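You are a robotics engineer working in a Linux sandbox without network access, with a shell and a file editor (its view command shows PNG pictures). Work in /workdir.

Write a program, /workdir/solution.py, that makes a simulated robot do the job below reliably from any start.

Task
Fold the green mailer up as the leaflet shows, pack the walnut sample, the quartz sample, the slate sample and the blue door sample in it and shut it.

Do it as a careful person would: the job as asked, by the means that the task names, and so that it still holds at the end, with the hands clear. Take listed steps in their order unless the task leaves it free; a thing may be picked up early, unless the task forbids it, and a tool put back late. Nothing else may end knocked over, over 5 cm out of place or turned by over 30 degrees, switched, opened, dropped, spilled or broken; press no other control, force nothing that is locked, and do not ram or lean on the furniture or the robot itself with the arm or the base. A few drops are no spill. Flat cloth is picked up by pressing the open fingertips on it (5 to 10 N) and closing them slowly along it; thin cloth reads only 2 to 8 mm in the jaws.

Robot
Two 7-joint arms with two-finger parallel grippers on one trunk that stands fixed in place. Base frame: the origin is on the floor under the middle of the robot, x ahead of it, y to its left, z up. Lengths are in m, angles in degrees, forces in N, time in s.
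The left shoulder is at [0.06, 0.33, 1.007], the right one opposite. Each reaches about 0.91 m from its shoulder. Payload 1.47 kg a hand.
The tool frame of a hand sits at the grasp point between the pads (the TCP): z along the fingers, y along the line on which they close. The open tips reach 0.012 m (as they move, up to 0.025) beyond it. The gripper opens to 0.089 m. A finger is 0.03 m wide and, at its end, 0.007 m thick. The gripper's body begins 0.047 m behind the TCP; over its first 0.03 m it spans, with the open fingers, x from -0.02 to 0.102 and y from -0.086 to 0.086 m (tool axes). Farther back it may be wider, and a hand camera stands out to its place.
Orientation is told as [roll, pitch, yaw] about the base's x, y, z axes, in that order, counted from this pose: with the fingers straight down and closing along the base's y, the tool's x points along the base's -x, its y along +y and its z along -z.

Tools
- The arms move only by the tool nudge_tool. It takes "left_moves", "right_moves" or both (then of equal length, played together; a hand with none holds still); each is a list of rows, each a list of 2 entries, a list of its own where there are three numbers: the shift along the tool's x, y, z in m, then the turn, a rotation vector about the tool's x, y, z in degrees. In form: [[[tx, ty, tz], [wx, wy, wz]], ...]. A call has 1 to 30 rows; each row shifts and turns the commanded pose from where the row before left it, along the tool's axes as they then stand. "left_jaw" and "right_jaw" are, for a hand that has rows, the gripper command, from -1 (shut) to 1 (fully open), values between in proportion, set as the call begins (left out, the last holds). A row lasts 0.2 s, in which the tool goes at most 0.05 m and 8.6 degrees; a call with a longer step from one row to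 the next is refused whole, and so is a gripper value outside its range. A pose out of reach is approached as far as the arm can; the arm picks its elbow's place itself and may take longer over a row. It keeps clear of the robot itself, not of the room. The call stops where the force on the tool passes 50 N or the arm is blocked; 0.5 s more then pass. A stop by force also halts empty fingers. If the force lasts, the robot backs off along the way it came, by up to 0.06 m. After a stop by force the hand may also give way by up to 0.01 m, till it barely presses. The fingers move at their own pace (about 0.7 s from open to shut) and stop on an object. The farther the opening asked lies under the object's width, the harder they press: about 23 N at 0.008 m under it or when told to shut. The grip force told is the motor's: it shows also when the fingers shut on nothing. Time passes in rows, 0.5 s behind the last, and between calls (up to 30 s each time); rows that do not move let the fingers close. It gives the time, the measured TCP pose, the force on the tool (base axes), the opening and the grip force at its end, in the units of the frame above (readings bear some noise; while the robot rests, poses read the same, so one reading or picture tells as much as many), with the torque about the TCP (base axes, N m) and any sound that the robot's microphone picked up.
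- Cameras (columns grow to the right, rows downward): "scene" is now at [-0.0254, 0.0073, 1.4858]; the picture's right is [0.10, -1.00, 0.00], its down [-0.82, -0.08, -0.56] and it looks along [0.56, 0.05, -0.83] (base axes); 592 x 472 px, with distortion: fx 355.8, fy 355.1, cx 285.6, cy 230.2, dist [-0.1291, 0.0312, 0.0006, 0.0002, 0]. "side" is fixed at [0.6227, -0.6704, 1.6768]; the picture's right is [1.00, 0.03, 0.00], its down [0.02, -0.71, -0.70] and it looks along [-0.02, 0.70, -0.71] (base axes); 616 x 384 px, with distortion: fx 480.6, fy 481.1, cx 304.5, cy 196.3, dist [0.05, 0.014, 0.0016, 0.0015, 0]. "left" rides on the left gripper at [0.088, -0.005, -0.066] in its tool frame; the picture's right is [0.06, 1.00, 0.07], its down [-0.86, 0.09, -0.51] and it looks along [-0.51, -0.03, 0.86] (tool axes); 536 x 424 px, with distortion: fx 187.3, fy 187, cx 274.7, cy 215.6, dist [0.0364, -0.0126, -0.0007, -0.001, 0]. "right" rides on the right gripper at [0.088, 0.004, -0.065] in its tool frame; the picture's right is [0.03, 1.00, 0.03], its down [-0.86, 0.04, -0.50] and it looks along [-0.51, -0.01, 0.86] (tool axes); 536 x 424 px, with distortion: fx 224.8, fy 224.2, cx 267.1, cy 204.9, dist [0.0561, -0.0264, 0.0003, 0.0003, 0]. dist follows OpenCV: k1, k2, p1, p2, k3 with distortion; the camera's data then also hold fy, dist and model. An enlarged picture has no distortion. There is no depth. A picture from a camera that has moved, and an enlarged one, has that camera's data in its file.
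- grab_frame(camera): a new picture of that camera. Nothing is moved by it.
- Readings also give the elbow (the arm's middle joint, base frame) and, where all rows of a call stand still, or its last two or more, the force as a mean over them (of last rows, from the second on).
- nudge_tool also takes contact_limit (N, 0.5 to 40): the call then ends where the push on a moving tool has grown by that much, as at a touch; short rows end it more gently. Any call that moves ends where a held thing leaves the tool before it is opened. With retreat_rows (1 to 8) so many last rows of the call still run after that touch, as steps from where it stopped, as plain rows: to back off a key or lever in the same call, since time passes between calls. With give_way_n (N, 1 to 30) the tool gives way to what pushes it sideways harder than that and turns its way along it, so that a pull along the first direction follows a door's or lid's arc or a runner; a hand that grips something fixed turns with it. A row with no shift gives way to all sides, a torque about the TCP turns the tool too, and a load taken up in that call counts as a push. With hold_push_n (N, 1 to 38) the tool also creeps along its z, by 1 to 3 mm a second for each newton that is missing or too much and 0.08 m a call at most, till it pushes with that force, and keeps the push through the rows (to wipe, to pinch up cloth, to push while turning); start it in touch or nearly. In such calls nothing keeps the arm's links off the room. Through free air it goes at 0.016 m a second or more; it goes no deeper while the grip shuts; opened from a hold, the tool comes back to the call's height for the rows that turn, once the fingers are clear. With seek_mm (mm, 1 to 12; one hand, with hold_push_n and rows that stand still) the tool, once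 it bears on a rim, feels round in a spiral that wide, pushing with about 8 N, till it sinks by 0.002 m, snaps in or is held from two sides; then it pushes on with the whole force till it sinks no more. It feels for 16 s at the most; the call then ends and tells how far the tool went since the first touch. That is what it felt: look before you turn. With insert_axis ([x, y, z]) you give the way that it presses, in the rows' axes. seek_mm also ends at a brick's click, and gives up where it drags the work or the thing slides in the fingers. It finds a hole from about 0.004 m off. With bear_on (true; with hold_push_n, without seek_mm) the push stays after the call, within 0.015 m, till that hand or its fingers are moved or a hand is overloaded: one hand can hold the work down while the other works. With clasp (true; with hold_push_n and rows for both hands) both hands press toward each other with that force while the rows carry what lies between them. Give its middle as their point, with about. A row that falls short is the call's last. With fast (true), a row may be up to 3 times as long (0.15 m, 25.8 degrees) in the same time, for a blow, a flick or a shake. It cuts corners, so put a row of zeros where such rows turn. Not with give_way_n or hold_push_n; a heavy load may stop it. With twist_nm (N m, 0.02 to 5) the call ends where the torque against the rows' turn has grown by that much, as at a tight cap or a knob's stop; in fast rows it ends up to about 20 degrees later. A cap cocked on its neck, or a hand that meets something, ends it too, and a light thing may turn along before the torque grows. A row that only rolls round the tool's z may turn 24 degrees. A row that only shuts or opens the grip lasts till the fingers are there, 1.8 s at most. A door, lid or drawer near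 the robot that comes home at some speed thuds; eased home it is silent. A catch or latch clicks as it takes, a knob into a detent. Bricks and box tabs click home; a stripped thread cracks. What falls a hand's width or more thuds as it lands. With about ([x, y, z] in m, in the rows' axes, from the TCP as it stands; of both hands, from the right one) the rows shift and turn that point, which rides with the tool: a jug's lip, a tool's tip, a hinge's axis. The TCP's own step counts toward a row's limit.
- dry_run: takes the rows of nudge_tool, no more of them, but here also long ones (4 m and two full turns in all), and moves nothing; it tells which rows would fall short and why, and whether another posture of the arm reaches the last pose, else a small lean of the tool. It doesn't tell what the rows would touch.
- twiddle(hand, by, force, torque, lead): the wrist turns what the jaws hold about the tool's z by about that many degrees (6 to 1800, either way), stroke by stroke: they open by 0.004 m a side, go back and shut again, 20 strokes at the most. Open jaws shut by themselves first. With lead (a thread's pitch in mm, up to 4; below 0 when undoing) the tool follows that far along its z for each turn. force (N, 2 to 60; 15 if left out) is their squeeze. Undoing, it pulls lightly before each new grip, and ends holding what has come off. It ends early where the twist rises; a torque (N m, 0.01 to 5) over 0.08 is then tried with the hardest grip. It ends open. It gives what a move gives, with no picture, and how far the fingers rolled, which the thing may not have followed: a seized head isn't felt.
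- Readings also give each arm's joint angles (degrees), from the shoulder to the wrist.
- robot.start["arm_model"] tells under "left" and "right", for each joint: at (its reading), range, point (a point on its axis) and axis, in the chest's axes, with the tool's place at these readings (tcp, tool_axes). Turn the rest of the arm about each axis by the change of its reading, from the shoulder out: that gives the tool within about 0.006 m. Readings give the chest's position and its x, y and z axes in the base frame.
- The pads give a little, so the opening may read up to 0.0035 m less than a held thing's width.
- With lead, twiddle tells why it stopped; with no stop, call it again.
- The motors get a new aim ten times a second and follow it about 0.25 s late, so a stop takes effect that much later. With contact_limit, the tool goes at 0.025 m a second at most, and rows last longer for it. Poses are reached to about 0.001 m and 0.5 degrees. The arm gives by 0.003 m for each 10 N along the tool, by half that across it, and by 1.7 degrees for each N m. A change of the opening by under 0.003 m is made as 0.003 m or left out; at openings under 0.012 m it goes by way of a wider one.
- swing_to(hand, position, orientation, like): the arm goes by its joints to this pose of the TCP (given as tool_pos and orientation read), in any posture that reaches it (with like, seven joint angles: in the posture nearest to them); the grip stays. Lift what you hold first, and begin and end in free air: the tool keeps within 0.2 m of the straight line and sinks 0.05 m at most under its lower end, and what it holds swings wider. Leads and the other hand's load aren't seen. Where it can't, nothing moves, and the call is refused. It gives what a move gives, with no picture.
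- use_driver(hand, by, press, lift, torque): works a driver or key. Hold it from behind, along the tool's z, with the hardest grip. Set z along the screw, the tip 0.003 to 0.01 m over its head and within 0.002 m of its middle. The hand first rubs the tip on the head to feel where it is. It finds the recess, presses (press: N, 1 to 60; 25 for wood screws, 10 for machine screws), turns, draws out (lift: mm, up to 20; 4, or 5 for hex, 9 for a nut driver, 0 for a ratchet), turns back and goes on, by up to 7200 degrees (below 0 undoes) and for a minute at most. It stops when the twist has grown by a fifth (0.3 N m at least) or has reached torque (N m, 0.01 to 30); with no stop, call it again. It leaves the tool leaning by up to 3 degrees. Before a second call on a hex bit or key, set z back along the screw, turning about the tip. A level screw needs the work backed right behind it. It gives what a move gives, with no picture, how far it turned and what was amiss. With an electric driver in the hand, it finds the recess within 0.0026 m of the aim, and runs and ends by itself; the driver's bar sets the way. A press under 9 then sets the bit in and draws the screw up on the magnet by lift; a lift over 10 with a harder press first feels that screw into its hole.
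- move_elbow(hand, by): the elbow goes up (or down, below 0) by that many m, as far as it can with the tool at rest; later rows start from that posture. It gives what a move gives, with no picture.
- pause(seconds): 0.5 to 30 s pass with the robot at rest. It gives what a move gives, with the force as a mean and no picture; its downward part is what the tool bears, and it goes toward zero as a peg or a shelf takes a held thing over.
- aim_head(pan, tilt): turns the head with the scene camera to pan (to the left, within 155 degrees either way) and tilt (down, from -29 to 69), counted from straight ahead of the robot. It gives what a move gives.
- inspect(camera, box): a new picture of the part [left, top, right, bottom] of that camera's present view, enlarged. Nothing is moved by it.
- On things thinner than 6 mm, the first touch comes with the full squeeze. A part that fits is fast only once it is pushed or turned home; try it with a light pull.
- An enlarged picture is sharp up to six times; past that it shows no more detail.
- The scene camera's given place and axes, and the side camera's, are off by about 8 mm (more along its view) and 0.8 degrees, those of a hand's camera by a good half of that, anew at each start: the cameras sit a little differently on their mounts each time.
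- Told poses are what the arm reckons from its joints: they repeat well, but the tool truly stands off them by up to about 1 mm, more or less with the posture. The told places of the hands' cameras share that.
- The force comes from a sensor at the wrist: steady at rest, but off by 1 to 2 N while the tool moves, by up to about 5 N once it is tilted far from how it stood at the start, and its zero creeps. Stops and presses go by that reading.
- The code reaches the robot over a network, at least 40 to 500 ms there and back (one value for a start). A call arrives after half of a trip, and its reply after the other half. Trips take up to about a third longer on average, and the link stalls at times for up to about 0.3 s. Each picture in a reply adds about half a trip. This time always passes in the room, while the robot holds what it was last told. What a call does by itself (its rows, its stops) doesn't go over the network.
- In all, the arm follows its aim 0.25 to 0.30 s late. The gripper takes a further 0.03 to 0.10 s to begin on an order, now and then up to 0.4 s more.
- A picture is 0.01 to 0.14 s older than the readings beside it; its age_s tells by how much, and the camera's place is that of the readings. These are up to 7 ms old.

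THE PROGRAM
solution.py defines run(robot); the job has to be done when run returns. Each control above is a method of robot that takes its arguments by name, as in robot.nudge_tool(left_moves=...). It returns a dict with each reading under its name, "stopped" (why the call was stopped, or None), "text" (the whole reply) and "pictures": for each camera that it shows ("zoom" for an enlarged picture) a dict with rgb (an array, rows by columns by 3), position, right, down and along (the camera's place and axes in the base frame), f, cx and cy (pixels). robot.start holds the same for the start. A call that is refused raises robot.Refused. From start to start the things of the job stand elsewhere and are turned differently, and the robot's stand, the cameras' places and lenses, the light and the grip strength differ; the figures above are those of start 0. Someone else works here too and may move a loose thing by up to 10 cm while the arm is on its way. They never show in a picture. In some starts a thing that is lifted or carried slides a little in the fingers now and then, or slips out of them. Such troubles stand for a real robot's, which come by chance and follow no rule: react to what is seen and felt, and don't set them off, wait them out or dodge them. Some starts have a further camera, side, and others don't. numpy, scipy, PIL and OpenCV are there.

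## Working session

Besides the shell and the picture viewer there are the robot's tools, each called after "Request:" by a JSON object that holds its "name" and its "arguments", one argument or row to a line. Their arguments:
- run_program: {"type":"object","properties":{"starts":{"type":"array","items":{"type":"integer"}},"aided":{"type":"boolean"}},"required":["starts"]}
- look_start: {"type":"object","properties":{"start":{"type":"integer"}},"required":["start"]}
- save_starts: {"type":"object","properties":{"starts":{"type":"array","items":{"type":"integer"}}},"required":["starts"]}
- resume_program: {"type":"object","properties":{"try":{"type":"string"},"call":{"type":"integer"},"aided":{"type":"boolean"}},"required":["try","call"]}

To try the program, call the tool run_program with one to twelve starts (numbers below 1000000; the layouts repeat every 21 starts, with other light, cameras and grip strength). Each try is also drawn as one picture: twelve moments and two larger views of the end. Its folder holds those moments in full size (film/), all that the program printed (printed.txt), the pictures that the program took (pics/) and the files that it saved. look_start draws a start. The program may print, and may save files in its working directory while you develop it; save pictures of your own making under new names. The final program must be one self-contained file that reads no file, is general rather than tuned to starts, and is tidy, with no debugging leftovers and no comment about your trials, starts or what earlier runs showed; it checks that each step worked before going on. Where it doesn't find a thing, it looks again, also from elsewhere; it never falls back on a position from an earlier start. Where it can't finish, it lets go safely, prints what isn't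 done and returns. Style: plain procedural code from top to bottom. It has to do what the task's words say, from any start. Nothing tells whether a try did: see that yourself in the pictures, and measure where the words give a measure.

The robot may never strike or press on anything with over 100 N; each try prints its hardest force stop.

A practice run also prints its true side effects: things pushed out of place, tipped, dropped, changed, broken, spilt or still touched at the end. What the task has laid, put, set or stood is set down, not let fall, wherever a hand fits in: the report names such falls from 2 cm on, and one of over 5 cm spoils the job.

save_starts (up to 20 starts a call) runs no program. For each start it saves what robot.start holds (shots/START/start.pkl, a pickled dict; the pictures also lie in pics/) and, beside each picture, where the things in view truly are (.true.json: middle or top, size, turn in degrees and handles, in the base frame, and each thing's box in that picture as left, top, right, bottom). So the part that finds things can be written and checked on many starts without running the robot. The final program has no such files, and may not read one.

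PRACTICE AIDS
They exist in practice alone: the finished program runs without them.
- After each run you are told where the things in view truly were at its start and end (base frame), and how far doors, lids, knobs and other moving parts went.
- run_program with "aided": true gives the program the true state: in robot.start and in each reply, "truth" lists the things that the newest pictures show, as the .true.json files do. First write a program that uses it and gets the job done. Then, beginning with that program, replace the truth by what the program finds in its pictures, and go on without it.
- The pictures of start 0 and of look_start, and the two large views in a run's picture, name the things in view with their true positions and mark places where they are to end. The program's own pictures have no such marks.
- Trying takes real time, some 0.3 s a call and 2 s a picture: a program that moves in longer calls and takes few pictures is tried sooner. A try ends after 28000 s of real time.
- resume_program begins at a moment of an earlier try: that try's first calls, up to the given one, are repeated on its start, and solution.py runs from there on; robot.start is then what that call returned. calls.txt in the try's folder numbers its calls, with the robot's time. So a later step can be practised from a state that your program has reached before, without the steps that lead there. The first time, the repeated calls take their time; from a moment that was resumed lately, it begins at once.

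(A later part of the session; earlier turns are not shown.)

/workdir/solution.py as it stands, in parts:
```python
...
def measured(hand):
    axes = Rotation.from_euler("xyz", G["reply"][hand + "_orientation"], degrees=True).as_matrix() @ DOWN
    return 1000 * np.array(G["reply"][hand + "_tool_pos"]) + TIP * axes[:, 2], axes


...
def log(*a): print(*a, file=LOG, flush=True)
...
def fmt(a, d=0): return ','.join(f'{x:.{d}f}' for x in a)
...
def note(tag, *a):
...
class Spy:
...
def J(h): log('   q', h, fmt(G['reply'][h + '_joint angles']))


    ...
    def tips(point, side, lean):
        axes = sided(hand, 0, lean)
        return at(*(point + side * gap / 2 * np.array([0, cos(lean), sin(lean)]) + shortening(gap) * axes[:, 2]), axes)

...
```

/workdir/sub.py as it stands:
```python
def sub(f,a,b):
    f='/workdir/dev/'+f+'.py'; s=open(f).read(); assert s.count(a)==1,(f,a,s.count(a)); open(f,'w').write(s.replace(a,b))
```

```bash
cd /workdir && cut -c1-200 runs/088*/log.txt; cut -c1-200 runs/089*/log.txt
```

```text
#55 sample scene 0.88 453,-493 39.0 b -1,-0 -1
#56 sample scene 0.86 444,-365 -12.0 s -1,1 0
#57 sample scene 0.82 924,12 18.0 w 2,1 1
#58 sample scene 0.67 742,261 -54.0 q 2,2 1
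#61 touch l 29.4,319.1,21.5 e -0.0,-1.0,1.3 F -1.3,-2.4,0.8 |-0.1,-0.4,0.3,-0.0
-32,8,0 -0.9,-0.4,-6.7
   q left 22,95,-8,20,14,10,-5
#65 sample scene 0.88 453,-493 39.0 b -1,-0 -1
#66 sample scene 0.86 444,-365 -12.0 s -1,1 0
#67 sample scene 0.81 929,11 21.0 w 2,0 -1
#68 sample scene 0.67 742,261 -54.0 q 2,2 1
Traceback (most recent call last):
  File "solution.py", line 1748, in run
    clear_table()
    ~~~~~~~~~~~^^
  File "solution.py", line 1010, in clear_table
    misses = 0 if put_aside(samples.pop(first), samples, misses // 2) else misses + 1
                  ~~~~~~~~~^^^^^^^^^^^^^^^^^^^^^^^^^^^^^^^^^^^^^^^^^^
  File "solution.py", line 987, in put_aside
    return draw_near(sample, obstacles(others))
  File "solution.py", line 966, in draw_near
    raise Unfinished("a sample is out of reach")
<run_path>.Unfinished: a sample is out of reach

#299 locate 0.96 525,18,736 -88.4 |-0.1,-0.9,-0.0,-0.6
== pack the samples 299 689.4
#300 locate 0.95 525,18,736 -88.4 |-0.0,-0.9,-0.0,-0.6
inside [(np.float64(0.89), '-34,28,3', 16), (np.float64(0.87), '35,28,3', 16), (np.float64(0.74), '-26,25,19', 16), (np.float64(0.71), '34,27,19', 16), (np.float64(0.31), '36,9,3', 40), (np.float64(0.
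#306 sample scene 0.78 511,495 30.0 b 4,2 0
#307 sample scene 0.72 912,-227 51.0 w 0,-3 0
#310 touch r 255.4,389.4,27.3 e 0.0,0.0,0.0 F 0.7,-0.7,0.7 |-0.3,-1.1,-0.0,-0.9
0,-0,0 0.8,-0.1,-0.9
   q right 7,75,-0,57,-2,-7,2
#311 drawn r 261.3,319.6,27.6 e -0.5,-0.1,2.2 F 0.2,-0.3,2.6 |-0.3,-1.1,-0.0,-0.9
#315 sample scene 0.78 511,495 30.0 b 4,2 0
#316 sample scene 0.66 845,-235 66.0 w -1,-3 1
#316 park 845,-235,736 1 right 336 -30 60 743,-259,736 296.0
#319 sample right 0.68 844,-239 66.0 w 0,1 1
#330 sample scene 0.78 511,495 30.0 b 4,2 0
#331 sample scene 0.76 744,-256 27.0 w -1,-1 0
#331 park 744,-256,736 -37 right 27 0 40 743,-259,736 27.0
#334 sample right 0.68 744,-258 27.0 w -1,1 0
#345 sample scene 0.78 511,495 30.0 b 4,2 0
#346 sample scene 0.75 743,-257 27.0 w -2,-1 0
#349 sample right 0.71 742,-259 27.0 w -1,1 0
#354 locate 0.95 525,18,736 -88.4 |-0.1,-1.3,-0.0,-0.7
#356 down r 34.3,-19.4,5.8 e 0.0,0.0,0.0 F 0.1,-0.0,0.3 w60.0 |-0.1,-1.3,-0.0,-0.7
#361 locate 0.95 525,18,736 -88.4 |-0.0,-1.0,-0.0,-0.6
inside [(np.float64(0.9), '34,-18,3', 16), (np.float64(0.89), '-34,28,3', 16), (np.float64(0.87), '35,28,3', 16), (np.float64(0.74), '-26,25,19', 16), (np.float64(0.74), '35,26,19', 16), (np.float64(0
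#367 sample scene 0.78 511,495 30.0 b 4,2 0
#370 sample left 0.82 515,496 30.0 b 0,1 0
#375 locate 0.95 525,18,736 -88.4 |0.0,-1.3,-0.0,-0.6
#377 down l -34.1,-19.2,8.0 e 0.0,0.0,0.0 F 0.1,-0.3,1.7 w60.0 |0.0,-1.3,-0.0,-0.6
#382 locate 0.95 525,18,736 -88.4 |-0.2,-0.9,-0.0,-0.6
inside [(np.float64(0.92), '-35,28,3', 16), (np.float64(0.91), '-35,-17,3', 16), (np.float64(0.9), '34,-18,3', 16), (np.float64(0.85), '34,28,3', 16), (np.float64(0.83), '26,-18,19', 16), (np.float64(
#388 sample scene 0.26 396,-609 -33.0 w 110,592 -55
#389 sample scene 0.29 682,-613 -12.0 s -129,596 -76
#390 sample scene 0.25 864,-38 -78.0 s -311,21 -10
#393 sample scene 0.25 764,-583 -12.0 s -211,566 -76
#394 sample scene 0.24 581,-592 21.0 s -28,575 71
#395 sample scene 0.29 635,-572 -3.0 s -82,555 -85
#398 sample scene 0.30 648,-575 3.0 s -95,558 89
#399 sample scene 0.29 512,-582 -3.0 w -6,565 -85
#400 sample scene 0.23 381,-626 -27.0 w 125,609 -61
```

```bash
cd /workdir && python3 - <<'E'
from sub import sub
sub('prep','''    note("touch", hand); log(fmt(tip - tips.mean(0)), fmt(measured(hand)[0] - tip, 1)); J(hand)
''','''    note("touch", hand)
''')
E
./fin && cp solution.py final_090.py && diff final_083.py solution.py
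```

```text
undefined set() unused {'run'}
1622 lines; longest 160
212c212
< ARM = 636
---
> ARM, STRAIGHT_ARM = 636, 648
648a649,652
> def doubted(place):
>     return any(np.linalg.norm(place - other) < 30 for other in G["mirages"])
> 
> 
658c662
<                 clear = score > (SURE if any(np.linalg.norm(place - other) < 30 for other in G["mirages"]) else least)
---
>                 clear = score > (SURE if doubted(place) else least)
875a880,905
> def draw_near(sample, points):
>     """Presses a fingertip on a sample that is too far off to be gripped and draws it closer. False if nothing was felt."""
>     place, yaw = sample
>     hand = "left" if place[1] > 0 else "right"
>     away = unit((place - shoulder(hand)) * [1, 1, 0])
>     axes = tool(np.degrees(np.arctan2(away[1], away[0])), -55)
>     tips = grid(place + SAMPLE[2] * UP + 15 * axes[:, 0], yaw, (28, 18), 2).reshape(-1, 3)
>     within_reach = [tip for tip in tips if stretch(hand, (tip, axes)) < STRAIGHT_ARM]
>     if not within_reach:
>         if doubted(place):
>             raise Unfinished("a sample is out of reach")
>         G["mirages"].append(place)
>         return False
>     tip = min(within_reach, key=lambda tip: np.linalg.norm(tip - tips.mean(0)) + 10 * clashes((tip, axes), 0, points))
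>     reach(hand, (tip - 70 * away + 90 * UP, axes))
>     blocked = move({hand: (tip - 3 * away + 30 * UP, axes)}, step=15, jaws={hand: 0}, wait=2)
>     felt = not blocked and move({hand: [(tip + 5 * UP, axes), (tip - 8 * UP, axes)]}, step=3, contact_limit=3)
>     if felt:
>         move({hand: [shifted(hand, -2 * UP), shifted(hand, -2 * UP - 70 * away)]}, step=6, wait=1)
>     else:
>         G["mirages"].append(place)
>     move({hand: [shifted(hand, 20 * UP), shifted(hand, 120 * UP - 80 * away)]}, step=20)
>     rest(hand)
>     return felt
> 
> 
879c909
<         raise Unfinished("a sample is out of reach")
---
>         return draw_near(sample, obstacles(others))
891c921
<     """Puts aside each sample that lies in the way of the blank."""
---
>     """Puts aside each sample that lies in the way of the blank, or so far off that the arm would later brush the lid."""
895,896c925,928
<         depth = in_the_way(np.array([place for place, _ in samples]).reshape(-1, 3))
<         if not (depth > 0).any():
---
>         places = np.array([place for place, _ in samples]).reshape(-1, 3)
>         far = np.min([np.linalg.norm(places - shoulder(hand), axis=1) for hand in HANDS], axis=0) > 790
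>         misplaced = np.flatnonzero(far | (in_the_way(places) > 0))
>         if not len(misplaced):
898c930
<         first = max(np.flatnonzero(depth > 0), key=lambda i: abs(samples[i][0][1]))
---
>         first = max(misplaced, key=lambda i: abs(places[i, 1]))
```

Request:
{"name": "run_program", "arguments": {
  "starts": [600,601,602,603,604,605,606,607,608,609,610]
}}

```text
start 600: the program ran to its end; ended at 1229 s after 481 calls; force stops 0; side effects: none; picture: runs/090_start600/film.png
truly, at the start (base frame, m): green mailer middle [0.603, 0.04, 0.75], turned -129.0 degrees; walnut sample middle [0.579, 0.403, 0.756], turned 38.0 degrees; green mailer inside top [0.606, 0.037, 0.751], turned -129.0 degrees; quartz sample middle [0.786, 0.252, 0.756], turned -148.0 degrees; slate sample middle [0.651, -0.249, 0.756], turned -125.0 degrees; blue door sample middle [0.594, -0.349, 0.756], turned -121.0 degrees; green mailer right inner wall middle [0.484, -0.109, 0.75], turned to 0.0 degrees (shut 90.0, open 0.0); green mailer right wall top middle [0.503, -0.085, 0.75], turned to -0.0 degrees (shut 90.0, open 0.0); green mailer right outer wall middle [0.524, -0.06, 0.75], turned to -0.0 degrees (shut 90.0, open 0.0); green mailer front wall middle [0.541, 0.09, 0.75], turned to 0.0 degrees (shut 90.0, open 0.0); green mailer right front ear middle [0.468, -0.002, 0.75], turned to -0.0 degrees (shut 90.0, open 0.0); green mailer right back ear middle [0.592, -0.101, 0.75], turned to 0.0 degrees (shut 90.0, open 0.0); green mailer left front ear middle [0.615, 0.181, 0.75], turned to -0.0 degrees (shut 90.0, open 0.0); green mailer right lid wing middle [0.66, -0.144, 0.75], turned to 0.0 degrees (shut 90.0, open 0.0); green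 mailer left outer wall middle [0.683, 0.139, 0.75], turned to -0.0 degrees (shut 90.0, open 0.0); green mailer left wall top middle [0.703, 0.165, 0.75], turned to -0.0 degrees (shut 90.0, open 0.0)
truly, at the end (base frame, m): green mailer middle [0.581, 0.008, 0.75], turned -92.0 degrees; walnut sample middle [0.609, 0.043, 0.759], turned -92.0 degrees; green mailer inside top [0.585, 0.008, 0.751], turned -92.0 degrees; quartz sample middle [0.606, -0.028, 0.759], turned -92.0 degrees; slate sample middle [0.562, 0.045, 0.759], turned 88.0 degrees; blue door sample middle [0.558, -0.027, 0.759], turned 88.0 degrees
truly, parts that move: green mailer right inner wall turns from 90 (shut) to 0 (open) degrees: 0 at the start, 0 to 109.3 on the way, 85.3 at the end; green mailer right wall top turns from 90 (shut) to 0 (open) degrees: -0 at the start, -0 to 94.5 on the way, 93.9 at the end; green mailer right outer wall turns from 90 (shut) to 0 (open) degrees: -0 at the start, -0 to 91.1 on the way, 89.5 at the end; green mailer front wall turns from 90 (shut) to 0 (open) degrees: 0 at the start, -2.4 to 146.5 on the way, 89.3 at the end; green mailer right front ear turns from 90 (shut) to 0 (open) degrees: -0 at the start, -27.9 to 148.7 on the way, 89.4 at the end; green mailer right back ear turns from 90 (shut) to 0 (open) degrees: 0 at the start, -22.6 to 142.1 on the way, 89.5 at the end; green mailer left front ear turns from 90 (shut) to 0 (open) degrees: -0 at the start, -27.9 to 146.6 on the way, 89.4 at the end; green mailer right lid wing turns from 90 (shut) to 0 (open) degrees: 0 at the start, 0 to 145.9 on the way, 88.9 at the end
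The mailer is folded, packed and shut.

start 601: the program ran to its end; ended at 1141 s after 521 calls; force stops 0; side effects: none; picture: runs/090_start601/film.png
truly, at the start (base frame, m): green mailer middle [0.575, 0.228, 0.734], turned 98.0 degrees; walnut sample middle [0.755, -0.049, 0.74], turned 48.0 degrees; green mailer inside top [0.571, 0.228, 0.735], turned 98.0 degrees; quartz sample middle [0.578, 0.502, 0.74], turned 12.0 degrees; slate sample middle [0.45, 0.521, 0.74], turned -23.0 degrees; blue door sample middle [0.827, 0.033, 0.74], turned 110.0 degrees; green mailer right inner wall middle [0.547, 0.418, 0.734], turned to -0.0 degrees (shut 90.0, open 0.0); green mailer right wall top middle [0.552, 0.386, 0.734], turned to -0.0 degrees (shut 90.0, open 0.0); green mailer right back ear middle [0.48, 0.333, 0.734], turned to 0.0 degrees (shut 90.0, open 0.0); green mailer right outer wall middle [0.557, 0.354, 0.734], turned to -0.0 degrees (shut 90.0, open 0.0); green mailer right lid wing middle [0.401, 0.313, 0.734], turned to 0.0 degrees (shut 90.0, open 0.0); green mailer right front ear middle [0.636, 0.356, 0.734], turned to -0.0 degrees (shut 90.0, open 0.0); green mailer back wall middle [0.495, 0.217, 0.734], turned to -0.0 degrees (shut 90.0, open 0.0); green mailer lid middle [0.417, 0.206, 0.734], turned to -0.0 degrees (shut 90.0, open 0.0); green mailer front wall middle [0.654, 0.24, 0.734], turned to 0.0 degrees (shut 90.0, open 0.0); green mailer tuck flap middle [0.342, 0.195, 0.734], turned to -0.0 degrees (shut 90.0, open 0.0)
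truly, at the end (base frame, m): green mailer middle [0.579, 0.022, 0.734], turned -90.0 degrees; walnut sample middle [0.606, -0.015, 0.743], turned 91.0 degrees; green mailer inside top [0.583, 0.022, 0.735], turned -90.0 degrees; quartz sample middle [0.559, -0.013, 0.743], turned -89.0 degrees; slate sample middle [0.558, 0.059, 0.743], turned 91.0 degrees; blue door sample middle [0.604, 0.058, 0.743], turned 91.0 degrees
truly, parts that move: green mailer right inner wall turns from 90 (shut) to 0 (open) degrees: -0 at the start, -0 to 109.4 on the way, 85.4 at the end; green mailer right wall top turns from 90 (shut) to 0 (open) degrees: -0 at the start, -0 to 94 on the way, 93.8 at the end; green mailer right back ear turns from 90 (shut) to 0 (open) degrees: 0 at the start, -22.6 to 141.1 on the way, 89.5 at the end; green mailer right outer wall turns from 90 (shut) to 0 (open) degrees: -0 at the start, -0 to 91.2 on the way, 89.5 at the end; green mailer right lid wing turns from 90 (shut) to 0 (open) degrees: 0 at the start, 0 to 151.2 on the way, 88.9 at the end; green mailer right front ear turns from 90 (shut) to 0 (open) degrees: -0 at the start, -23.1 to 145 on the way, 89.4 at the end; green mailer back wall turns from 90 (shut) to 0 (open) degrees: -0 at the start, -0.1 to 146.2 on the way, 91.2 at the end; green mailer lid turns from 90 (shut) to 0 (open) degrees: -0 at the start, -6.9 to 91.5 on the way, 91.5 at the end
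The mailer is folded, packed and shut.

start 602: the program ran to its end; ended at 1086 s after 468 calls; force stops 0; side effects: none; picture: runs/090_start602/film.png
truly, at the start (base frame, m): green mailer middle [0.557, 0.035, 0.745], turned 103.0 degrees; walnut sample middle [0.501, 0.373, 0.752], turned -151.0 degrees; green mailer inside top [0.553, 0.034, 0.747], turned 103.0 degrees; quartz sample middle [0.739, -0.103, 0.752], turned -17.0 degrees; slate sample middle [0.601, -0.218, 0.752], turned 23.0 degrees; blue door sample middle [0.611, 0.482, 0.752], turned 59.0 degrees; green mailer left lid wing middle [0.425, -0.106, 0.745], turned to 0.0 degrees (shut 90.0, open 0.0); green mailer left back ear middle [0.506, -0.097, 0.745], turned to 0.0 degrees (shut 90.0, open 0.0); green mailer back wall middle [0.478, 0.017, 0.745], turned to -0.0 degrees (shut 90.0, open 0.0); green mailer lid middle [0.401, 0.0, 0.745], turned to -0.0 degrees (shut 90.0, open 0.0); green mailer left outer wall middle [0.585, -0.089, 0.745], turned to -0.0 degrees (shut 90.0, open 0.0); green mailer right inner wall middle [0.514, 0.222, 0.745], turned to -0.0 degrees (shut 90.0, open 0.0); green mailer tuck flap middle [0.328, -0.017, 0.745], turned to -0.0 degrees (shut 90.0, open 0.0); green mailer left wall top middle [0.592, -0.121, 0.745], turned to -0.0 degrees (shut 90.0, open 0.0); green mailer right wall top middle [0.521, 0.191, 0.745], turned to -0.0 degrees (shut 90.0, open 0.0); green mailer left inner wall middle [0.599, -0.151, 0.745], turned to -0.0 degrees (shut 90.0, open 0.0)
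truly, at the end (base frame, m): green mailer middle [0.535, 0.03, 0.745], turned -93.0 degrees; walnut sample middle [0.513, -0.006, 0.755], turned 87.0 degrees; green mailer inside top [0.539, 0.03, 0.747], turned -93.0 degrees; quartz sample middle [0.559, -0.009, 0.755], turned -93.0 degrees; slate sample middle [0.564, 0.064, 0.755], turned 87.0 degrees; blue door sample middle [0.517, 0.065, 0.755], turned -93.0 degrees
truly, parts that move: green mailer left lid wing turns from 90 (shut) to 0 (open) degrees: 0 at the start, 0 to 156 on the way, 91.7 at the end; green mailer left back ear turns from 90 (shut) to 0 (open) degrees: 0 at the start, -22.3 to 143.1 on the way, 89.5 at the end; green mailer back wall turns from 90 (shut) to 0 (open) degrees: -0 at the start, -0.1 to 146.1 on the way, 91.1 at the end; green mailer lid turns from 90 (shut) to 0 (open) degrees: -0 at the start, -6.6 to 91.5 on the way, 91.5 at the end; green mailer left outer wall turns from 90 (shut) to 0 (open) degrees: -0 at the start, -0 to 90.5 on the way, 89.5 at the end; green mailer right inner wall turns from 90 (shut) to 0 (open) degrees: -0 at the start, -0 to 109 on the way, 85.3 at the end; green mailer tuck flap turns from 90 (shut) to 0 (open) degrees: -0 at the start, -1.3 to 117.5 on the way, 88 at the end; green mailer left wall top turns from 90 (shut) to 0 (open) degrees: -0 at the start, -0 to 99.7 on the way, 94.1 at the end
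The mailer is folded, packed and shut.

start 603: the program ran to its end; ended at 992 s after 457 calls; force stops 0; side effects: none; picture: runs/090_start603/film.png
truly, at the start (base frame, m): green mailer middle [0.539, 0.171, 0.743], turned -92.0 degrees; walnut sample middle [0.72, -0.092, 0.75], turned -120.0 degrees; green mailer inside top [0.543, 0.171, 0.745], turned -92.0 degrees; quartz sample middle [0.576, 0.484, 0.75], turned -173.0 degrees; slate sample middle [0.369, 0.389, 0.75], turned -170.0 degrees; blue door sample middle [0.811, -0.029, 0.75], turned -64.0 degrees; green mailer left front ear middle [0.464, 0.291, 0.743], turned to -0.0 degrees (shut 90.0, open 0.0); green mailer left inner wall middle [0.546, 0.362, 0.743], turned to -0.0 degrees (shut 90.0, open 0.0); green mailer left wall top middle [0.545, 0.33, 0.743], turned to -0.0 degrees (shut 90.0, open 0.0); green mailer left outer wall middle [0.544, 0.298, 0.743], turned to -0.0 degrees (shut 90.0, open 0.0); green mailer front wall middle [0.459, 0.174, 0.743], turned to 0.0 degrees (shut 90.0, open 0.0); green mailer left back ear middle [0.623, 0.285, 0.743], turned to 0.0 degrees (shut 90.0, open 0.0); green mailer back wall middle [0.62, 0.168, 0.743], turned to -0.0 degrees (shut 90.0, open 0.0); green mailer left lid wing middle [0.703, 0.273, 0.743], turned to 0.0 degrees (shut 90.0, open 0.0); green mailer right front ear middle [0.456, 0.056, 0.743], turned to -0.0 degrees (shut 90.0, open 0.0)
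truly, at the end (base frame, m): green mailer middle [0.527, 0.042, 0.743], turned -86.0 degrees; walnut sample middle [0.556, 0.005, 0.753], turned -86.0 degrees; green mailer inside top [0.531, 0.042, 0.745], turned -86.0 degrees; quartz sample middle [0.504, 0.077, 0.753], turned 94.0 degrees; slate sample middle [0.509, 0.006, 0.753], turned 94.0 degrees; blue door sample middle [0.551, 0.079, 0.753], turned 94.0 degrees
truly, parts that move: green mailer left front ear turns from 90 (shut) to 0 (open) degrees: -0 at the start, -28.7 to 146.1 on the way, 89.4 at the end; green mailer left inner wall turns from 90 (shut) to 0 (open) degrees: -0 at the start, -0 to 108.8 on the way, 85.2 at the end; green mailer left wall top turns from 90 (shut) to 0 (open) degrees: -0 at the start, -0 to 99.8 on the way, 94.1 at the end; green mailer left outer wall turns from 90 (shut) to 0 (open) degrees: -0 at the start, -0.1 to 90.5 on the way, 89.5 at the end; green mailer front wall turns from 90 (shut) to 0 (open) degrees: 0 at the start, -2.5 to 147.2 on the way, 89.3 at the end; green mailer left back ear turns from 90 (shut) to 0 (open) degrees: 0 at the start, -24.2 to 142.6 on the way, 89.5 at the end; green mailer back wall turns from 90 (shut) to 0 (open) degrees: -0 at the start, -0.1 to 146.8 on the way, 91.2 at the end; green mailer left lid wing turns from 90 (shut) to 0 (open) degrees: 0 at the start, 0 to 154.7 on the way, 91 at the end
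The mailer is folded, packed and shut.

start 604: the program ran to its end; ended at 1090 s after 475 calls; force stops 0; side effects: none; picture: runs/090_start604/film.png
truly, at the start (base frame, m): green mailer middle [0.553, -0.045, 0.732], turned -48.0 degrees; walnut sample middle [0.505, -0.335, 0.739], turned 152.0 degrees; green mailer inside top [0.556, -0.043, 0.734], turned -48.0 degrees; quartz sample middle [0.369, -0.394, 0.739], turned -100.0 degrees; slate sample middle [0.537, 0.306, 0.739], turned 90.0 degrees; blue door sample middle [0.789, 0.205, 0.739], turned 70.0 degrees; green mailer left inner wall middle [0.425, 0.097, 0.732], turned to -0.0 degrees (shut 90.0, open 0.0); green mailer left wall top middle [0.446, 0.073, 0.732], turned to -0.0 degrees (shut 90.0, open 0.0); green mailer left outer wall middle [0.468, 0.049, 0.732], turned to -0.0 degrees (shut 90.0, open 0.0); green mailer left back ear middle [0.533, 0.095, 0.732], turned to 0.0 degrees (shut 90.0, open 0.0); green mailer front wall middle [0.494, -0.099, 0.732], turned to 0.0 degrees (shut 90.0, open 0.0); green mailer right front ear middle [0.573, -0.185, 0.732], turned to -0.0 degrees (shut 90.0, open 0.0); green mailer left lid wing middle [0.599, 0.142, 0.732], turned to 0.0 degrees (shut 90.0, open 0.0); green mailer left front ear middle [0.416, -0.011, 0.732], turned to -0.0 degrees (shut 90.0, open 0.0); green mailer right outer wall middle [0.639, -0.14, 0.732], turned to -0.0 degrees (shut 90.0, open 0.0); green mailer back wall middle [0.613, 0.009, 0.732], turned to -0.0 degrees (shut 90.0, open 0.0)
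truly, at the end (base frame, m): green mailer middle [0.678, 0.076, 0.732], turned -45.0 degrees; walnut sample middle [0.663, 0.118, 0.742], turned -45.0 degrees; green mailer inside top [0.68, 0.078, 0.734], turned -45.0 degrees; quartz sample middle [0.63, 0.081, 0.742], turned 135.0 degrees; slate sample middle [0.714, 0.06, 0.742], turned -48.0 degrees; blue door sample middle [0.682, 0.029, 0.742], turned -45.0 degrees
truly, parts that move: green mailer left inner wall turns from 90 (shut) to 0 (open) degrees: -0 at the start, -0 to 108.9 on the way, 85.3 at the end; green mailer left wall top turns from 90 (shut) to 0 (open) degrees: -0 at the start, -0 to 99.1 on the way, 93.8 at the end; green mailer left outer wall turns from 90 (shut) to 0 (open) degrees: -0 at the start, -0.1 to 90.5 on the way, 89.5 at the end; green mailer left back ear turns from 90 (shut) to 0 (open) degrees: 0 at the start, -20.3 to 142.2 on the way, 89.4 at the end; green mailer front wall turns from 90 (shut) to 0 (open) degrees: 0 at the start, -2.4 to 146.4 on the way, 89.9 at the end; green mailer right front ear turns from 90 (shut) to 0 (open) degrees: -0 at the start, -27.9 to 144.4 on the way, 89.4 at the end; green mailer left lid wing turns from 90 (shut) to 0 (open) degrees: 0 at the start, 0 to 155.9 on the way, 91.6 at the end; green mailer left front ear turns from 90 (shut) to 0 (open) degrees: -0 at the start, -27.9 to 146.1 on the way, 89.4 at the end
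Stopped: could not shut the lid. Not done: shut the lid.

start 605: the program ran to its end; ended at 1106 s after 503 calls; force stops 0; side effects: none; picture: runs/090_start605/film.png
truly, at the start (base frame, m): green mailer middle [0.604, 0.049, 0.738], turned 84.0 degrees; walnut sample middle [0.578, 0.403, 0.744], turned -56.0 degrees; green mailer inside top [0.6, 0.05, 0.739], turned 84.0 degrees; quartz sample middle [0.544, -0.271, 0.744], turned -67.0 degrees; slate sample middle [0.493, 0.362, 0.744], turned 98.0 degrees; blue door sample middle [0.745, -0.175, 0.744], turned 25.0 degrees; green mailer left inner wall middle [0.584, -0.141, 0.738], turned to -0.0 degrees (shut 90.0, open 0.0); green mailer left wall top middle [0.588, -0.11, 0.738], turned to -0.0 degrees (shut 90.0, open 0.0); green mailer left back ear middle [0.513, -0.06, 0.738], turned to 0.0 degrees (shut 90.0, open 0.0); green mailer left outer wall middle [0.591, -0.078, 0.738], turned to -0.0 degrees (shut 90.0, open 0.0); green mailer left lid wing middle [0.434, -0.042, 0.738], turned to 0.0 degrees (shut 90.0, open 0.0); green mailer left front ear middle [0.67, -0.076, 0.738], turned to -0.0 degrees (shut 90.0, open 0.0); green mailer right lid wing middle [0.456, 0.173, 0.738], turned to 0.0 degrees (shut 90.0, open 0.0); green mailer right back ear middle [0.537, 0.174, 0.738], turned to 0.0 degrees (shut 90.0, open 0.0); green mailer back wall middle [0.523, 0.057, 0.738], turned to -0.0 degrees (shut 90.0, open 0.0); green mailer tuck flap middle [0.37, 0.073, 0.738], turned to -0.0 degrees (shut 90.0, open 0.0)
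truly, at the end (base frame, m): green mailer middle [0.555, 0.007, 0.738], turned -87.0 degrees; walnut sample middle [0.579, 0.043, 0.747], turned -86.0 degrees; green mailer inside top [0.559, 0.007, 0.739], turned -87.0 degrees; quartz sample middle [0.585, -0.029, 0.747], turned 94.0 degrees; slate sample middle [0.535, -0.029, 0.747], turned -87.0 degrees; blue door sample middle [0.532, 0.042, 0.747], turned -87.0 degrees
truly, parts that move: green mailer left inner wall turns from 90 (shut) to 0 (open) degrees: -0 at the start, -0 to 109.3 on the way, 85.2 at the end; green mailer left wall top turns from 90 (shut) to 0 (open) degrees: -0 at the start, -0 to 99.7 on the way, 94 at the end; green mailer left back ear turns from 90 (shut) to 0 (open) degrees: 0 at the start, -24.2 to 141.7 on the way, 89.5 at the end; green mailer left outer wall turns from 90 (shut) to 0 (open) degrees: -0 at the start, -0.1 to 90.5 on the way, 89.5 at the end; green mailer left lid wing turns from 90 (shut) to 0 (open) degrees: 0 at the start, 0 to 150.9 on the way, 88.9 at the end; green mailer left front ear turns from 90 (shut) to 0 (open) degrees: -0 at the start, -27.8 to 145.8 on the way, 89.4 at the end; green mailer right lid wing turns from 90 (shut) to 0 (open) degrees: 0 at the start, 0 to 155.1 on the way, 91.6 at the end; green mailer right back ear turns from 90 (shut) to 0 (open) degrees: 0 at the start, -24.2 to 143.1 on the way, 89.5 at the end
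The mailer is folded, packed and shut.

start 606: the program ran to its end; ended at 1130 s after 466 calls; force stops 0; side effects: none; picture: runs/090_start606/film.png
truly, at the start (base frame, m): green mailer middle [0.494, 0.154, 0.732], turned 155.0 degrees; walnut sample middle [0.803, -0.184, 0.739], turned -122.0 degrees; green mailer inside top [0.492, 0.151, 0.734], turned 155.0 degrees; quartz sample middle [0.55, -0.275, 0.739], turned -91.0 degrees; slate sample middle [0.397, 0.38, 0.739], turned -64.0 degrees; blue door sample middle [0.59, 0.38, 0.739], turned 71.0 degrees; green mailer tuck flap middle [0.393, -0.058, 0.732], turned to -0.0 degrees (shut 90.0, open 0.0); green mailer left lid wing middle [0.523, -0.036, 0.732], turned to 0.0 degrees (shut 90.0, open 0.0); green mailer lid middle [0.425, 0.01, 0.732], turned to -0.0 degrees (shut 90.0, open 0.0); green mailer left back ear middle [0.566, 0.032, 0.732], turned to 0.0 degrees (shut 90.0, open 0.0); green mailer back wall middle [0.459, 0.081, 0.732], turned to -0.0 degrees (shut 90.0, open 0.0); green mailer right lid wing middle [0.327, 0.057, 0.732], turned to 0.0 degrees (shut 90.0, open 0.0); green mailer right front ear middle [0.422, 0.276, 0.732], turned to -0.0 degrees (shut 90.0, open 0.0); green mailer left outer wall middle [0.609, 0.099, 0.732], turned to -0.0 degrees (shut 90.0, open 0.0); green mailer right back ear middle [0.354, 0.133, 0.732], turned to 0.0 degrees (shut 90.0, open 0.0); green mailer front wall middle [0.528, 0.227, 0.732], turned to 0.0 degrees (shut 90.0, open 0.0)
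truly, at the end (base frame, m): green mailer middle [0.535, 0.002, 0.732], turned -92.0 degrees; walnut sample middle [0.562, 0.035, 0.742], turned -93.0 degrees; green mailer inside top [0.539, 0.002, 0.734], turned -92.0 degrees; quartz sample middle [0.558, -0.035, 0.742], turned 88.0 degrees; slate sample middle [0.516, 0.036, 0.742], turned 87.0 degrees; blue door sample middle [0.513, -0.036, 0.742], turned -92.0 degrees
truly, parts that move: green mailer tuck flap turns from 90 (shut) to 0 (open) degrees: -0 at the start, -0.4 to 117.9 on the way, 88.1 at the end; green mailer left lid wing turns from 90 (shut) to 0 (open) degrees: 0 at the start, 0 to 161 on the way, 95.4 at the end; green mailer lid turns from 90 (shut) to 0 (open) degrees: -0 at the start, -6.6 to 91.5 on the way, 91.5 at the end; green mailer left back ear turns from 90 (shut) to 0 (open) degrees: 0 at the start, -23.7 to 142.3 on the way, 89.5 at the end; green mailer back wall turns from 90 (shut) to 0 (open) degrees: -0 at the start, -0.1 to 146.6 on the way, 91.2 at the end; green mailer right lid wing turns from 90 (shut) to 0 (open) degrees: 0 at the start, 0 to 149.2 on the way, 88.9 at the end; green mailer right front ear turns from 90 (shut) to 0 (open) degrees: -0 at the start, -27.9 to 143.6 on the way, 89.4 at the end; green mailer left outer wall turns from 90 (shut) to 0 (open) degrees: -0 at the start, -0 to 90.5 on the way, 89.5 at the end
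The mailer is folded, packed and shut.

start 607: the program ran to its end; ended at 1046 s after 446 calls; force stops 0; side effects: none; picture: runs/090_start607/film.png
truly, at the start (base frame, m): green mailer middle [0.544, 0.133, 0.743], turned -41.0 degrees; walnut sample middle [0.639, -0.129, 0.749], turned -127.0 degrees; green mailer inside top [0.547, 0.136, 0.744], turned -41.0 degrees; quartz sample middle [0.507, 0.412, 0.749], turned -92.0 degrees; slate sample middle [0.733, -0.107, 0.749], turned 105.0 degrees; blue door sample middle [0.387, 0.386, 0.749], turned 135.0 degrees; green mailer right front ear middle [0.58, -0.004, 0.743], turned to -0.0 degrees (shut 90.0, open 0.0); green mailer front wall middle [0.491, 0.073, 0.743], turned to 0.0 degrees (shut 90.0, open 0.0); green mailer right outer wall middle [0.64, 0.048, 0.743], turned to -0.0 degrees (shut 90.0, open 0.0); green mailer right wall top middle [0.664, 0.027, 0.743], turned to -0.0 degrees (shut 90.0, open 0.0); green mailer right inner wall middle [0.688, 0.006, 0.743], turned to -0.0 degrees (shut 90.0, open 0.0); green mailer left front ear middle [0.404, 0.151, 0.743], turned to -0.0 degrees (shut 90.0, open 0.0); green mailer left inner wall middle [0.401, 0.259, 0.743], turned to -0.0 degrees (shut 90.0, open 0.0); green mailer left wall top middle [0.424, 0.238, 0.743], turned to -0.0 degrees (shut 90.0, open 0.0); green mailer left outer wall middle [0.449, 0.217, 0.743], turned to -0.0 degrees (shut 90.0, open 0.0); green mailer right back ear middle [0.685, 0.114, 0.743], turned to 0.0 degrees (shut 90.0, open 0.0)
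truly, at the end (base frame, m): green mailer middle [0.531, 0.032, 0.743], turned -93.0 degrees; walnut sample middle [0.556, -0.007, 0.752], turned 87.0 degrees; green mailer inside top [0.535, 0.032, 0.744], turned -93.0 degrees; quartz sample middle [0.508, -0.003, 0.752], turned 86.0 degrees; slate sample middle [0.512, 0.067, 0.752], turned -94.0 degrees; blue door sample middle [0.56, 0.066, 0.752], turned -93.0 degrees
truly, parts that move: green mailer right front ear turns from 90 (shut) to 0 (open) degrees: -0 at the start, -27.5 to 144.8 on the way, 89.4 at the end; green mailer front wall turns from 90 (shut) to 0 (open) degrees: 0 at the start, -2.6 to 146.3 on the way, 89.3 at the end; green mailer right outer wall turns from 90 (shut) to 0 (open) degrees: -0 at the start, -0 to 90.5 on the way, 89.5 at the end; green mailer right wall top turns from 90 (shut) to 0 (open) degrees: -0 at the start, -0 to 96 on the way, 94 at the end; green mailer right inner wall turns from 90 (shut) to 0 (open) degrees: -0 at the start, -0 to 109.3 on the way, 85.3 at the end; green mailer left front ear turns from 90 (shut) to 0 (open) degrees: -0 at the start, -27.5 to 147.1 on the way, 89.4 at the end; green mailer left inner wall turns from 90 (shut) to 0 (open) degrees: -0 at the start, -0 to 108.9 on the way, 85.2 at the end; green mailer left wall top turns from 90 (shut) to 0 (open) degrees: -0 at the start, -0 to 99.8 on the way, 94.1 at the end
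The mailer is folded, packed and shut.

start 608: the program ran to its end; ended at 1158 s after 481 calls; force stops 0; side effects: none; picture: runs/090_start608/film.png
truly, at the start (base frame, m): green mailer middle [0.689, -0.317, 0.735], turned 61.0 degrees; walnut sample middle [0.409, -0.373, 0.742], turned -82.0 degrees; green mailer inside top [0.685, -0.315, 0.737], turned 61.0 degrees; quartz sample middle [0.651, -0.002, 0.742], turned -163.0 degrees; slate sample middle [0.552, -0.581, 0.742], turned 47.0 degrees; blue door sample middle [0.512, 0.059, 0.742], turned -53.0 degrees; green mailer right lid wing middle [0.601, -0.145, 0.735], turned to 0.0 degrees (shut 90.0, open 0.0); green mailer tuck flap middle [0.483, -0.203, 0.735], turned to -0.0 degrees (shut 90.0, open 0.0); green mailer right back ear middle [0.676, -0.176, 0.735], turned to 0.0 degrees (shut 90.0, open 0.0); green mailer lid middle [0.549, -0.24, 0.735], turned to -0.0 degrees (shut 90.0, open 0.0); green mailer right inner wall middle [0.781, -0.149, 0.735], turned to -0.0 degrees (shut 90.0, open 0.0); green mailer right wall top middle [0.766, -0.177, 0.735], turned to -0.0 degrees (shut 90.0, open 0.0); green mailer right outer wall middle [0.75, -0.205, 0.735], turned to -0.0 degrees (shut 90.0, open 0.0); green mailer back wall middle [0.618, -0.278, 0.735], turned to -0.0 degrees (shut 90.0, open 0.0); green mailer left lid wing middle [0.497, -0.334, 0.735], turned to 0.0 degrees (shut 90.0, open 0.0); green mailer left back ear middle [0.563, -0.381, 0.735], turned to 0.0 degrees (shut 90.0, open 0.0)
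truly, at the end (base frame, m): green mailer middle [0.584, -0.05, 0.735], turned -92.0 degrees; walnut sample middle [0.613, -0.018, 0.745], turned 88.0 degrees; green mailer inside top [0.588, -0.05, 0.737], turned -92.0 degrees; quartz sample middle [0.56, -0.085, 0.745], turned 88.0 degrees; slate sample middle [0.567, -0.016, 0.745], turned -92.0 degrees; blue door sample middle [0.606, -0.088, 0.745], turned 88.0 degrees
truly, parts that move: green mailer right lid wing turns from 90 (shut) to 0 (open) degrees: 0 at the start, 0 to 151.5 on the way, 89.5 at the end; green mailer tuck flap turns from 90 (shut) to 0 (open) degrees: -0 at the start, -2.1 to 118.2 on the way, 88 at the end; green mailer right back ear turns from 90 (shut) to 0 (open) degrees: 0 at the start, -19.3 to 142 on the way, 89.4 at the end; green mailer lid turns from 90 (shut) to 0 (open) degrees: -0 at the start, -6.9 to 91.5 on the way, 91.5 at the end; green mailer right inner wall turns from 90 (shut) to 0 (open) degrees: -0 at the start, -0 to 109.2 on the way, 85.4 at the end; green mailer right wall top turns from 90 (shut) to 0 (open) degrees: -0 at the start, -0 to 94 on the way, 93.9 at the end; green mailer right outer wall turns from 90 (shut) to 0 (open) degrees: -0 at the start, -0 to 91.1 on the way, 89.5 at the end; green mailer back wall turns from 90 (shut) to 0 (open) degrees: -0 at the start, -0.1 to 144.9 on the way, 91 at the end
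The mailer is folded, packed and shut.

start 609: the program ran to its end; ended at 1162 s after 469 calls; force stops 0; side effects: none; picture: runs/090_start609/film.png
truly, at the start (base frame, m): green mailer middle [0.51, 0.157, 0.739], turned -84.0 degrees; walnut sample middle [0.625, 0.413, 0.745], turned -129.0 degrees; green mailer inside top [0.514, 0.157, 0.74], turned -84.0 degrees; quartz sample middle [0.732, -0.159, 0.745], turned -62.0 degrees; slate sample middle [0.794, -0.055, 0.745], turned 124.0 degrees; blue door sample middle [0.599, 0.499, 0.745], turned 50.0 degrees; green mailer left inner wall middle [0.491, 0.347, 0.739], turned to 0.0 degrees (shut 90.0, open 0.0); green mailer left wall top middle [0.494, 0.316, 0.739], turned to -0.0 degrees (shut 90.0, open 0.0); green mailer left outer wall middle [0.498, 0.283, 0.739], turned to -0.0 degrees (shut 90.0, open 0.0); green mailer left back ear middle [0.577, 0.281, 0.739], turned to 0.0 degrees (shut 90.0, open 0.0); green mailer left front ear middle [0.42, 0.266, 0.739], turned to -0.0 degrees (shut 90.0, open 0.0); green mailer left lid wing middle [0.658, 0.28, 0.739], turned to 0.0 degrees (shut 90.0, open 0.0); green mailer back wall middle [0.59, 0.165, 0.739], turned to -0.0 degrees (shut 90.0, open 0.0); green mailer front wall middle [0.43, 0.149, 0.739], turned to -0.0 degrees (shut 90.0, open 0.0); green mailer lid middle [0.669, 0.172, 0.739], turned to -0.0 degrees (shut 90.0, open 0.0); green mailer tuck flap middle [0.744, 0.18, 0.739], turned to -0.0 degrees (shut 90.0, open 0.0)
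truly, at the end (base frame, m): green mailer middle [0.58, 0.034, 0.739], turned -91.0 degrees; walnut sample middle [0.609, 0.069, 0.748], turned 90.0 degrees; green mailer inside top [0.584, 0.034, 0.74], turned -91.0 degrees; quartz sample middle [0.607, -0.003, 0.748], turned -90.0 degrees; slate sample middle [0.56, -0.003, 0.748], turned -90.0 degrees; blue door sample middle [0.559, 0.069, 0.748], turned -91.0 degrees
truly, parts that move: green mailer left inner wall turns from 90 (shut) to 0 (open) degrees: 0 at the start, 0 to 109 on the way, 85.3 at the end; green mailer left wall top turns from 90 (shut) to 0 (open) degrees: -0 at the start, -0 to 99.9 on the way, 94 at the end; green mailer left outer wall turns from 90 (shut) to 0 (open) degrees: -0 at the start, -0 to 90.5 on the way, 89.5 at the end; green mailer left back ear turns from 90 (shut) to 0 (open) degrees: 0 at the start, -23.1 to 143.6 on the way, 89.4 at the end; green mailer left front ear turns from 90 (shut) to 0 (open) degrees: -0 at the start, -25 to 145.7 on the way, 89.4 at the end; green mailer left lid wing turns from 90 (shut) to 0 (open) degrees: 0 at the start, 0 to 157.3 on the way, 93.2 at the end; green mailer back wall turns from 90 (shut) to 0 (open) degrees: -0 at the start, -0.2 to 146.4 on the way, 90.7 at the end; green mailer front wall turns from 90 (shut) to 0 (open) degrees: -0 at the start, -2.6 to 145.4 on the way, 89.8 at the end
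The mailer is folded, packed and shut.

start 610: the program ran to its end; ended at 1176 s after 450 calls; force stops 0; side effects: none; picture: runs/090_start610/film.png
truly, at the start (base frame, m): green mailer middle [0.645, 0.284, 0.732], turned 23.0 degrees; walnut sample middle [0.662, -0.016, 0.738], turned -150.0 degrees; green mailer inside top [0.644, 0.288, 0.733], turned 23.0 degrees; quartz sample middle [0.433, 0.505, 0.738], turned 84.0 degrees; slate sample middle [0.681, 0.618, 0.738], turned 174.0 degrees; blue door sample middle [0.773, -0.107, 0.738], turned 28.0 degrees; green mailer tuck flap middle [0.553, 0.5, 0.732], turned to -0.0 degrees (shut 90.0, open 0.0); green mailer left lid wing middle [0.483, 0.389, 0.732], turned to 0.0 degrees (shut 90.0, open 0.0); green mailer lid middle [0.583, 0.431, 0.732], turned to -0.0 degrees (shut 90.0, open 0.0); green mailer left back ear middle [0.506, 0.311, 0.732], turned to 0.0 degrees (shut 90.0, open 0.0); green mailer back wall middle [0.614, 0.359, 0.732], turned to -0.0 degrees (shut 90.0, open 0.0); green mailer right lid wing middle [0.682, 0.474, 0.732], turned to 0.0 degrees (shut 90.0, open 0.0); green mailer left front ear middle [0.568, 0.166, 0.732], turned to -0.0 degrees (shut 90.0, open 0.0); green mailer left inner wall middle [0.469, 0.209, 0.732], turned to -0.0 degrees (shut 90.0, open 0.0); green mailer left wall top middle [0.498, 0.222, 0.732], turned to -0.0 degrees (shut 90.0, open 0.0); green mailer left outer wall middle [0.528, 0.234, 0.732], turned to -0.0 degrees (shut 90.0, open 0.0)
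truly, at the end (base frame, m): green mailer middle [0.589, 0.043, 0.732], turned -90.0 degrees; walnut sample middle [0.616, 0.078, 0.741], turned 90.0 degrees; green mailer inside top [0.593, 0.043, 0.733], turned -90.0 degrees; quartz sample middle [0.569, 0.006, 0.741], turned -89.0 degrees; slate sample middle [0.57, 0.079, 0.741], turned -90.0 degrees; blue door sample middle [0.615, 0.007, 0.741], turned 90.0 degrees
truly, parts that move: green mailer tuck flap turns from 90 (shut) to 0 (open) degrees: -0 at the start, -1.9 to 118 on the way, 88 at the end; green mailer left lid wing turns from 90 (shut) to 0 (open) degrees: 0 at the start, 0 to 154.8 on the way, 91.7 at the end; green mailer lid turns from 90 (shut) to 0 (open) degrees: -0 at the start, -6.5 to 91.5 on the way, 91.5 at the end; green mailer left back ear turns from 90 (shut) to 0 (open) degrees: 0 at the start, -24.2 to 142.9 on the way, 89.5 at the end; green mailer back wall turns from 90 (shut) to 0 (open) degrees: -0 at the start, -0 to 146.8 on the way, 91.2 at the end; green mailer right lid wing turns from 90 (shut) to 0 (open) degrees: 0 at the start, 0 to 150.7 on the way, 88.9 at the end; green mailer left front ear turns from 90 (shut) to 0 (open) degrees: -0 at the start, -27.9 to 146.1 on the way, 89.4 at the end; green mailer left inner wall turns from 90 (shut) to 0 (open) degrees: -0 at the start, -0 to 108.6 on the way, 85.4 at the end
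The mailer is folded, packed and shut.
```

```bash
cd /workdir && d=runs/090_start604; sed -n '385,480p' $d/calls.txt | awk '{printf "%s:%s:%s ", $1,$2,substr($4,1,3)}'; echo; ls $d/pics | grep png | tail -24 | tr '\n' ' '; sed -n '/^def shut_lid/,$p' dev/fold.py | tail -32; sed -n '/^def sided/,/^def start_back/p' dev/fold.py | head -150; python3 mont.py 5 0.5 $(ls $d/pics/*zoom.png | tail -15)
```

```text
385:914.6:nud 386:916.1:nud 387:916.3:ins 388:920.7:nud 389:922.8:nud 390:924.5:nud 391:927.6:nud 392:934.3:nud 393:940.0:nud 394:944.0:nud 395:945.1:nud 396:946.8:nud 397:949.0:nud 398:950.5:nud 399:950.6:ins 400:953.9:nud 401:956.2:nud 402:957.4:nud 403:958.5:nud 404:959.6:nud 405:960.7:nud 406:962.7:nud 407:963.8:nud 408:965.0:nud 409:966.1:nud 410:967.2:nud 411:968.1:nud 412:969.0:nud 413:970.0:nud 414:970.9:nud 415:971.8:nud 416:972.7:nud 417:973.9:nud 418:976.9:nud 419:979.2:nud 420:981.1:nud 421:982.8:nud 422:985.1:nud 423:986.5:nud 424:989.0:swi 425:991.9:swi 426:992.1:ins 427:997.7:nud 428:997.9:ins 429:998.8:ins 430:1000.8:nud 431:1003.6:nud 432:1006.4:nud 433:1010.0:pau 434:1011.7:nud 435:1012.9:nud 436:1017.0:nud 437:1017.2:ins 438:1018.0:gra 439:1018.5:ins 440:1019.3:ins 441:1022.5:nud 442:1024.7:nud 443:1026.6:nud 444:1028.9:nud 445:1030.4:nud 446:1032.7:nud 447:1035.0:nud 448:1038.0:swi 449:1038.2:ins 450:1039.0:gra 451:1039.5:ins 452:1045.7:nud 453:1047.8:nud 454:1049.5:nud 455:1051.2:nud 456:1052.8:nud 457:1055.0:nud 458:1057.4:nud 459:1060.4:swi 460:1060.6:ins 461:1061.4:gra 462:1061.9:ins 463:1068.5:nud 464:1070.6:nud 465:1072.8:nud 466:1074.4:nud 467:1076.0:nud 468:1078.2:nud 469:1080.6:nud 470:1083.6:swi 471:1083.8:ins 472:1084.7:gra 473:1085.2:ins 474:1087.5:nud 475:1089.8:nud 
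398_scene.png 399_zoom.png 400_zoom.png 401_zoom.png 403_scene.png 419_zoom.png 432_zoom.png 445_zoom.png 473_zoom.png 475_zoom.png 476_zoom.png 484_zoom.png 485_scene.png 486_zoom.png 487_zoom.png 496_zoom.png 497_scene.png 498_zoom.png 507_zoom.png 508_scene.png 509_zoom.png 518_zoom.png 519_scene.png 520_zoom.png         view_lid(hand)
    s, axes, first = SIDE[hand], sided(hand, 0), max(G["folds"]["lid"], 0)
    go({hand: at(s * 200, 20, 230, axes)}, jaws={hand: gap})
    zero = force(hand)
    holder, presser, slack = OTHER[hand], sided(OTHER[hand], 8, 8), 15 < first < 75
    if slack:
        # A lid that has been part way down yields, so that folding the tuck would push the box away.
        go({holder: [at(-s * 200, -10, 100, presser), at(-s * 109, 0, 80, presser)]}, jaws={holder: 0})
        hold(holder, -s * 109, 0, presser, top=56.5)
    if first < 75:
        go({hand: [astride(first, 55, 30), astride(first, 55)]})
        path = [(astride(max(lid, min(first, 54)), tuck + 6 * slack), 12) for lid, tuck in folding]
        for pose, most in path + [(tips(outside("lid", 164, lid, 0), -1, lean), 20) for lid, lean in closing]:
            if move({hand: pose}, step=8):
                go({hand: pose}, step=4)
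            note("lid", hand)
            if np.linalg.norm(force(hand) - zero) > most:
                raise Hindered("the lid is caught")
        move({hand: shifted(hand, [0, 0, 30])}, step=8)
    if slack:
        let_go(holder)
        go({holder: aside(holder)})
    go({hand: at(0, -38, 95, axes)}, jaws={hand: 0}, wait=3)
    move({hand: at(0, -38, 55, axes)}, step=4, contact_limit=8)
    note("home", hand)
    pause(3)
    height = local(measured(hand)[0])[2]
    go({hand: at(0, -38, 80, axes)}, step=5)
    go({hand: at(0, -38, 120, axes)})
    G["folds"].update(lid=89, tuck=90)
    view_lid(hand)
    return 55.4 < height < 61 and G["folds"]["lid"] > 82
def sided(hand, pitch, forward=0.0):
    """Camera toward the hand's own side; the body leans that way by pitch and toward the front by forward."""
    return tool(90 - 90 * SIDE[hand], pitch, -SIDE[hand] * forward)


def aside(hand):
    return at(SIDE[hand] * 290, -30, 150, sided(hand, 15))


def hold(hand, u, v, axes, top=CARD, push=22.0):
    """Presses the mailer onto the table without pushing it sideways, and keeps pressing."""
    G["holder"], z = hand, top + lowest(axes)
    go({hand: at(u, v, z + 7, axes)}, step=15, wait=2)
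    zero = force(hand)
    if not move({hand: at(u, v, z - 6, axes)}, step=3, contact_limit=3):
        raise Hindered("the mailer wasn't felt")
    go({hand: shifted(hand, [0, 0, -push / 3])}, wait=1)
    for _ in range(2):
        felt = force(hand) - zero
        go({hand: shifted(hand, np.clip([felt[0] / 1.6, felt[1] / 1.6, (felt[2] - push) / 1.7], -8, 8))}, wait=1)
    go({hand: G["aim"][hand]}, hold_push_n=push, bear_on=True, insert_axis=(-G["aim"][hand][1][2]).tolist())
    note("hold", hand); J(hand)


def let_go(hand):
    go({hand: shifted(hand, [0, 0, 35])}, step=12, wait=2)
    G["aim"][hand] = measured(hand)


def pinch_front(hand, u, pitch):
    """Comes in low from the front and takes the standing front wall between the pads."""
    G["holder"], s, axes = hand, SIDE[hand], sided(hand, pitch)
    v = -51.4 - 48 * cos(G["folds"]["front"])
    go({hand: [at(s * 170, -85, 110, axes), at(s * (u + 10), -85, 78, axes), at(s * u, v, 70, axes)]}, jaws={hand: 22}, wait=1)
    go({hand: at(s * u, v, 35, axes)}, step=5, contact_limit=8)
    go({hand: at(s * u, -51.4, 35, axes)}, jaws={hand: 0}, wait=3)
    note("pinch", hand)
    if not 1.5 < opening(hand) < 4.5:
        raise Hindered("the front wall isn't between the pads")


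def leave_front(hand, u, pitch):
    s, axes = SIDE[hand], sided(hand, pitch)
    go({hand: at(s * u, -51.4, 35, axes)}, wait=1)
    go({hand: at(s * u, -51.4, 35, axes)}, jaws={hand: 22}, wait=2)
    move({hand: [at(s * u, -53, 70, axes), at(s * (u + 10), -85, 78, axes), at(s * 170, -85, 110, axes)]})
    go({h: aside(h) for h in HANDS})


def steady(hand, u, pitch, tilt=0.0, press=0.0):
    """The pose of a hand on the front wall that presses the box down, or tips it over its own side."""
    s = SIDE[hand]
    turn, pivot = rot([0, s, 0], tilt), np.array([s * 98.0, 0, 0])
    return at(*(turn @ (np.array([s * u, -51.4, 35 - press]) - pivot) + pivot), turn @ sided(hand, pitch))


# ---------------------------------------------------------------- folding the tray

def sideways(hand, lean):
    """Camera up; the body leans far toward the hand's own side."""
    return tool(90 + 90 * SIDE[hand], -lean)


def behind_tuck(hand, angle, lean):
    return against("tuck", {"back": angle - 8, "lid": 9, "tuck": 3}, SIDE[hand] * 60, 232, sideways(hand, lean))


def near_hand():
    """The hand on the side where a blank that lies square to the table is easier to reach."""
    return "left" if G["square"] > 0 else "right"


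def start_back():
```

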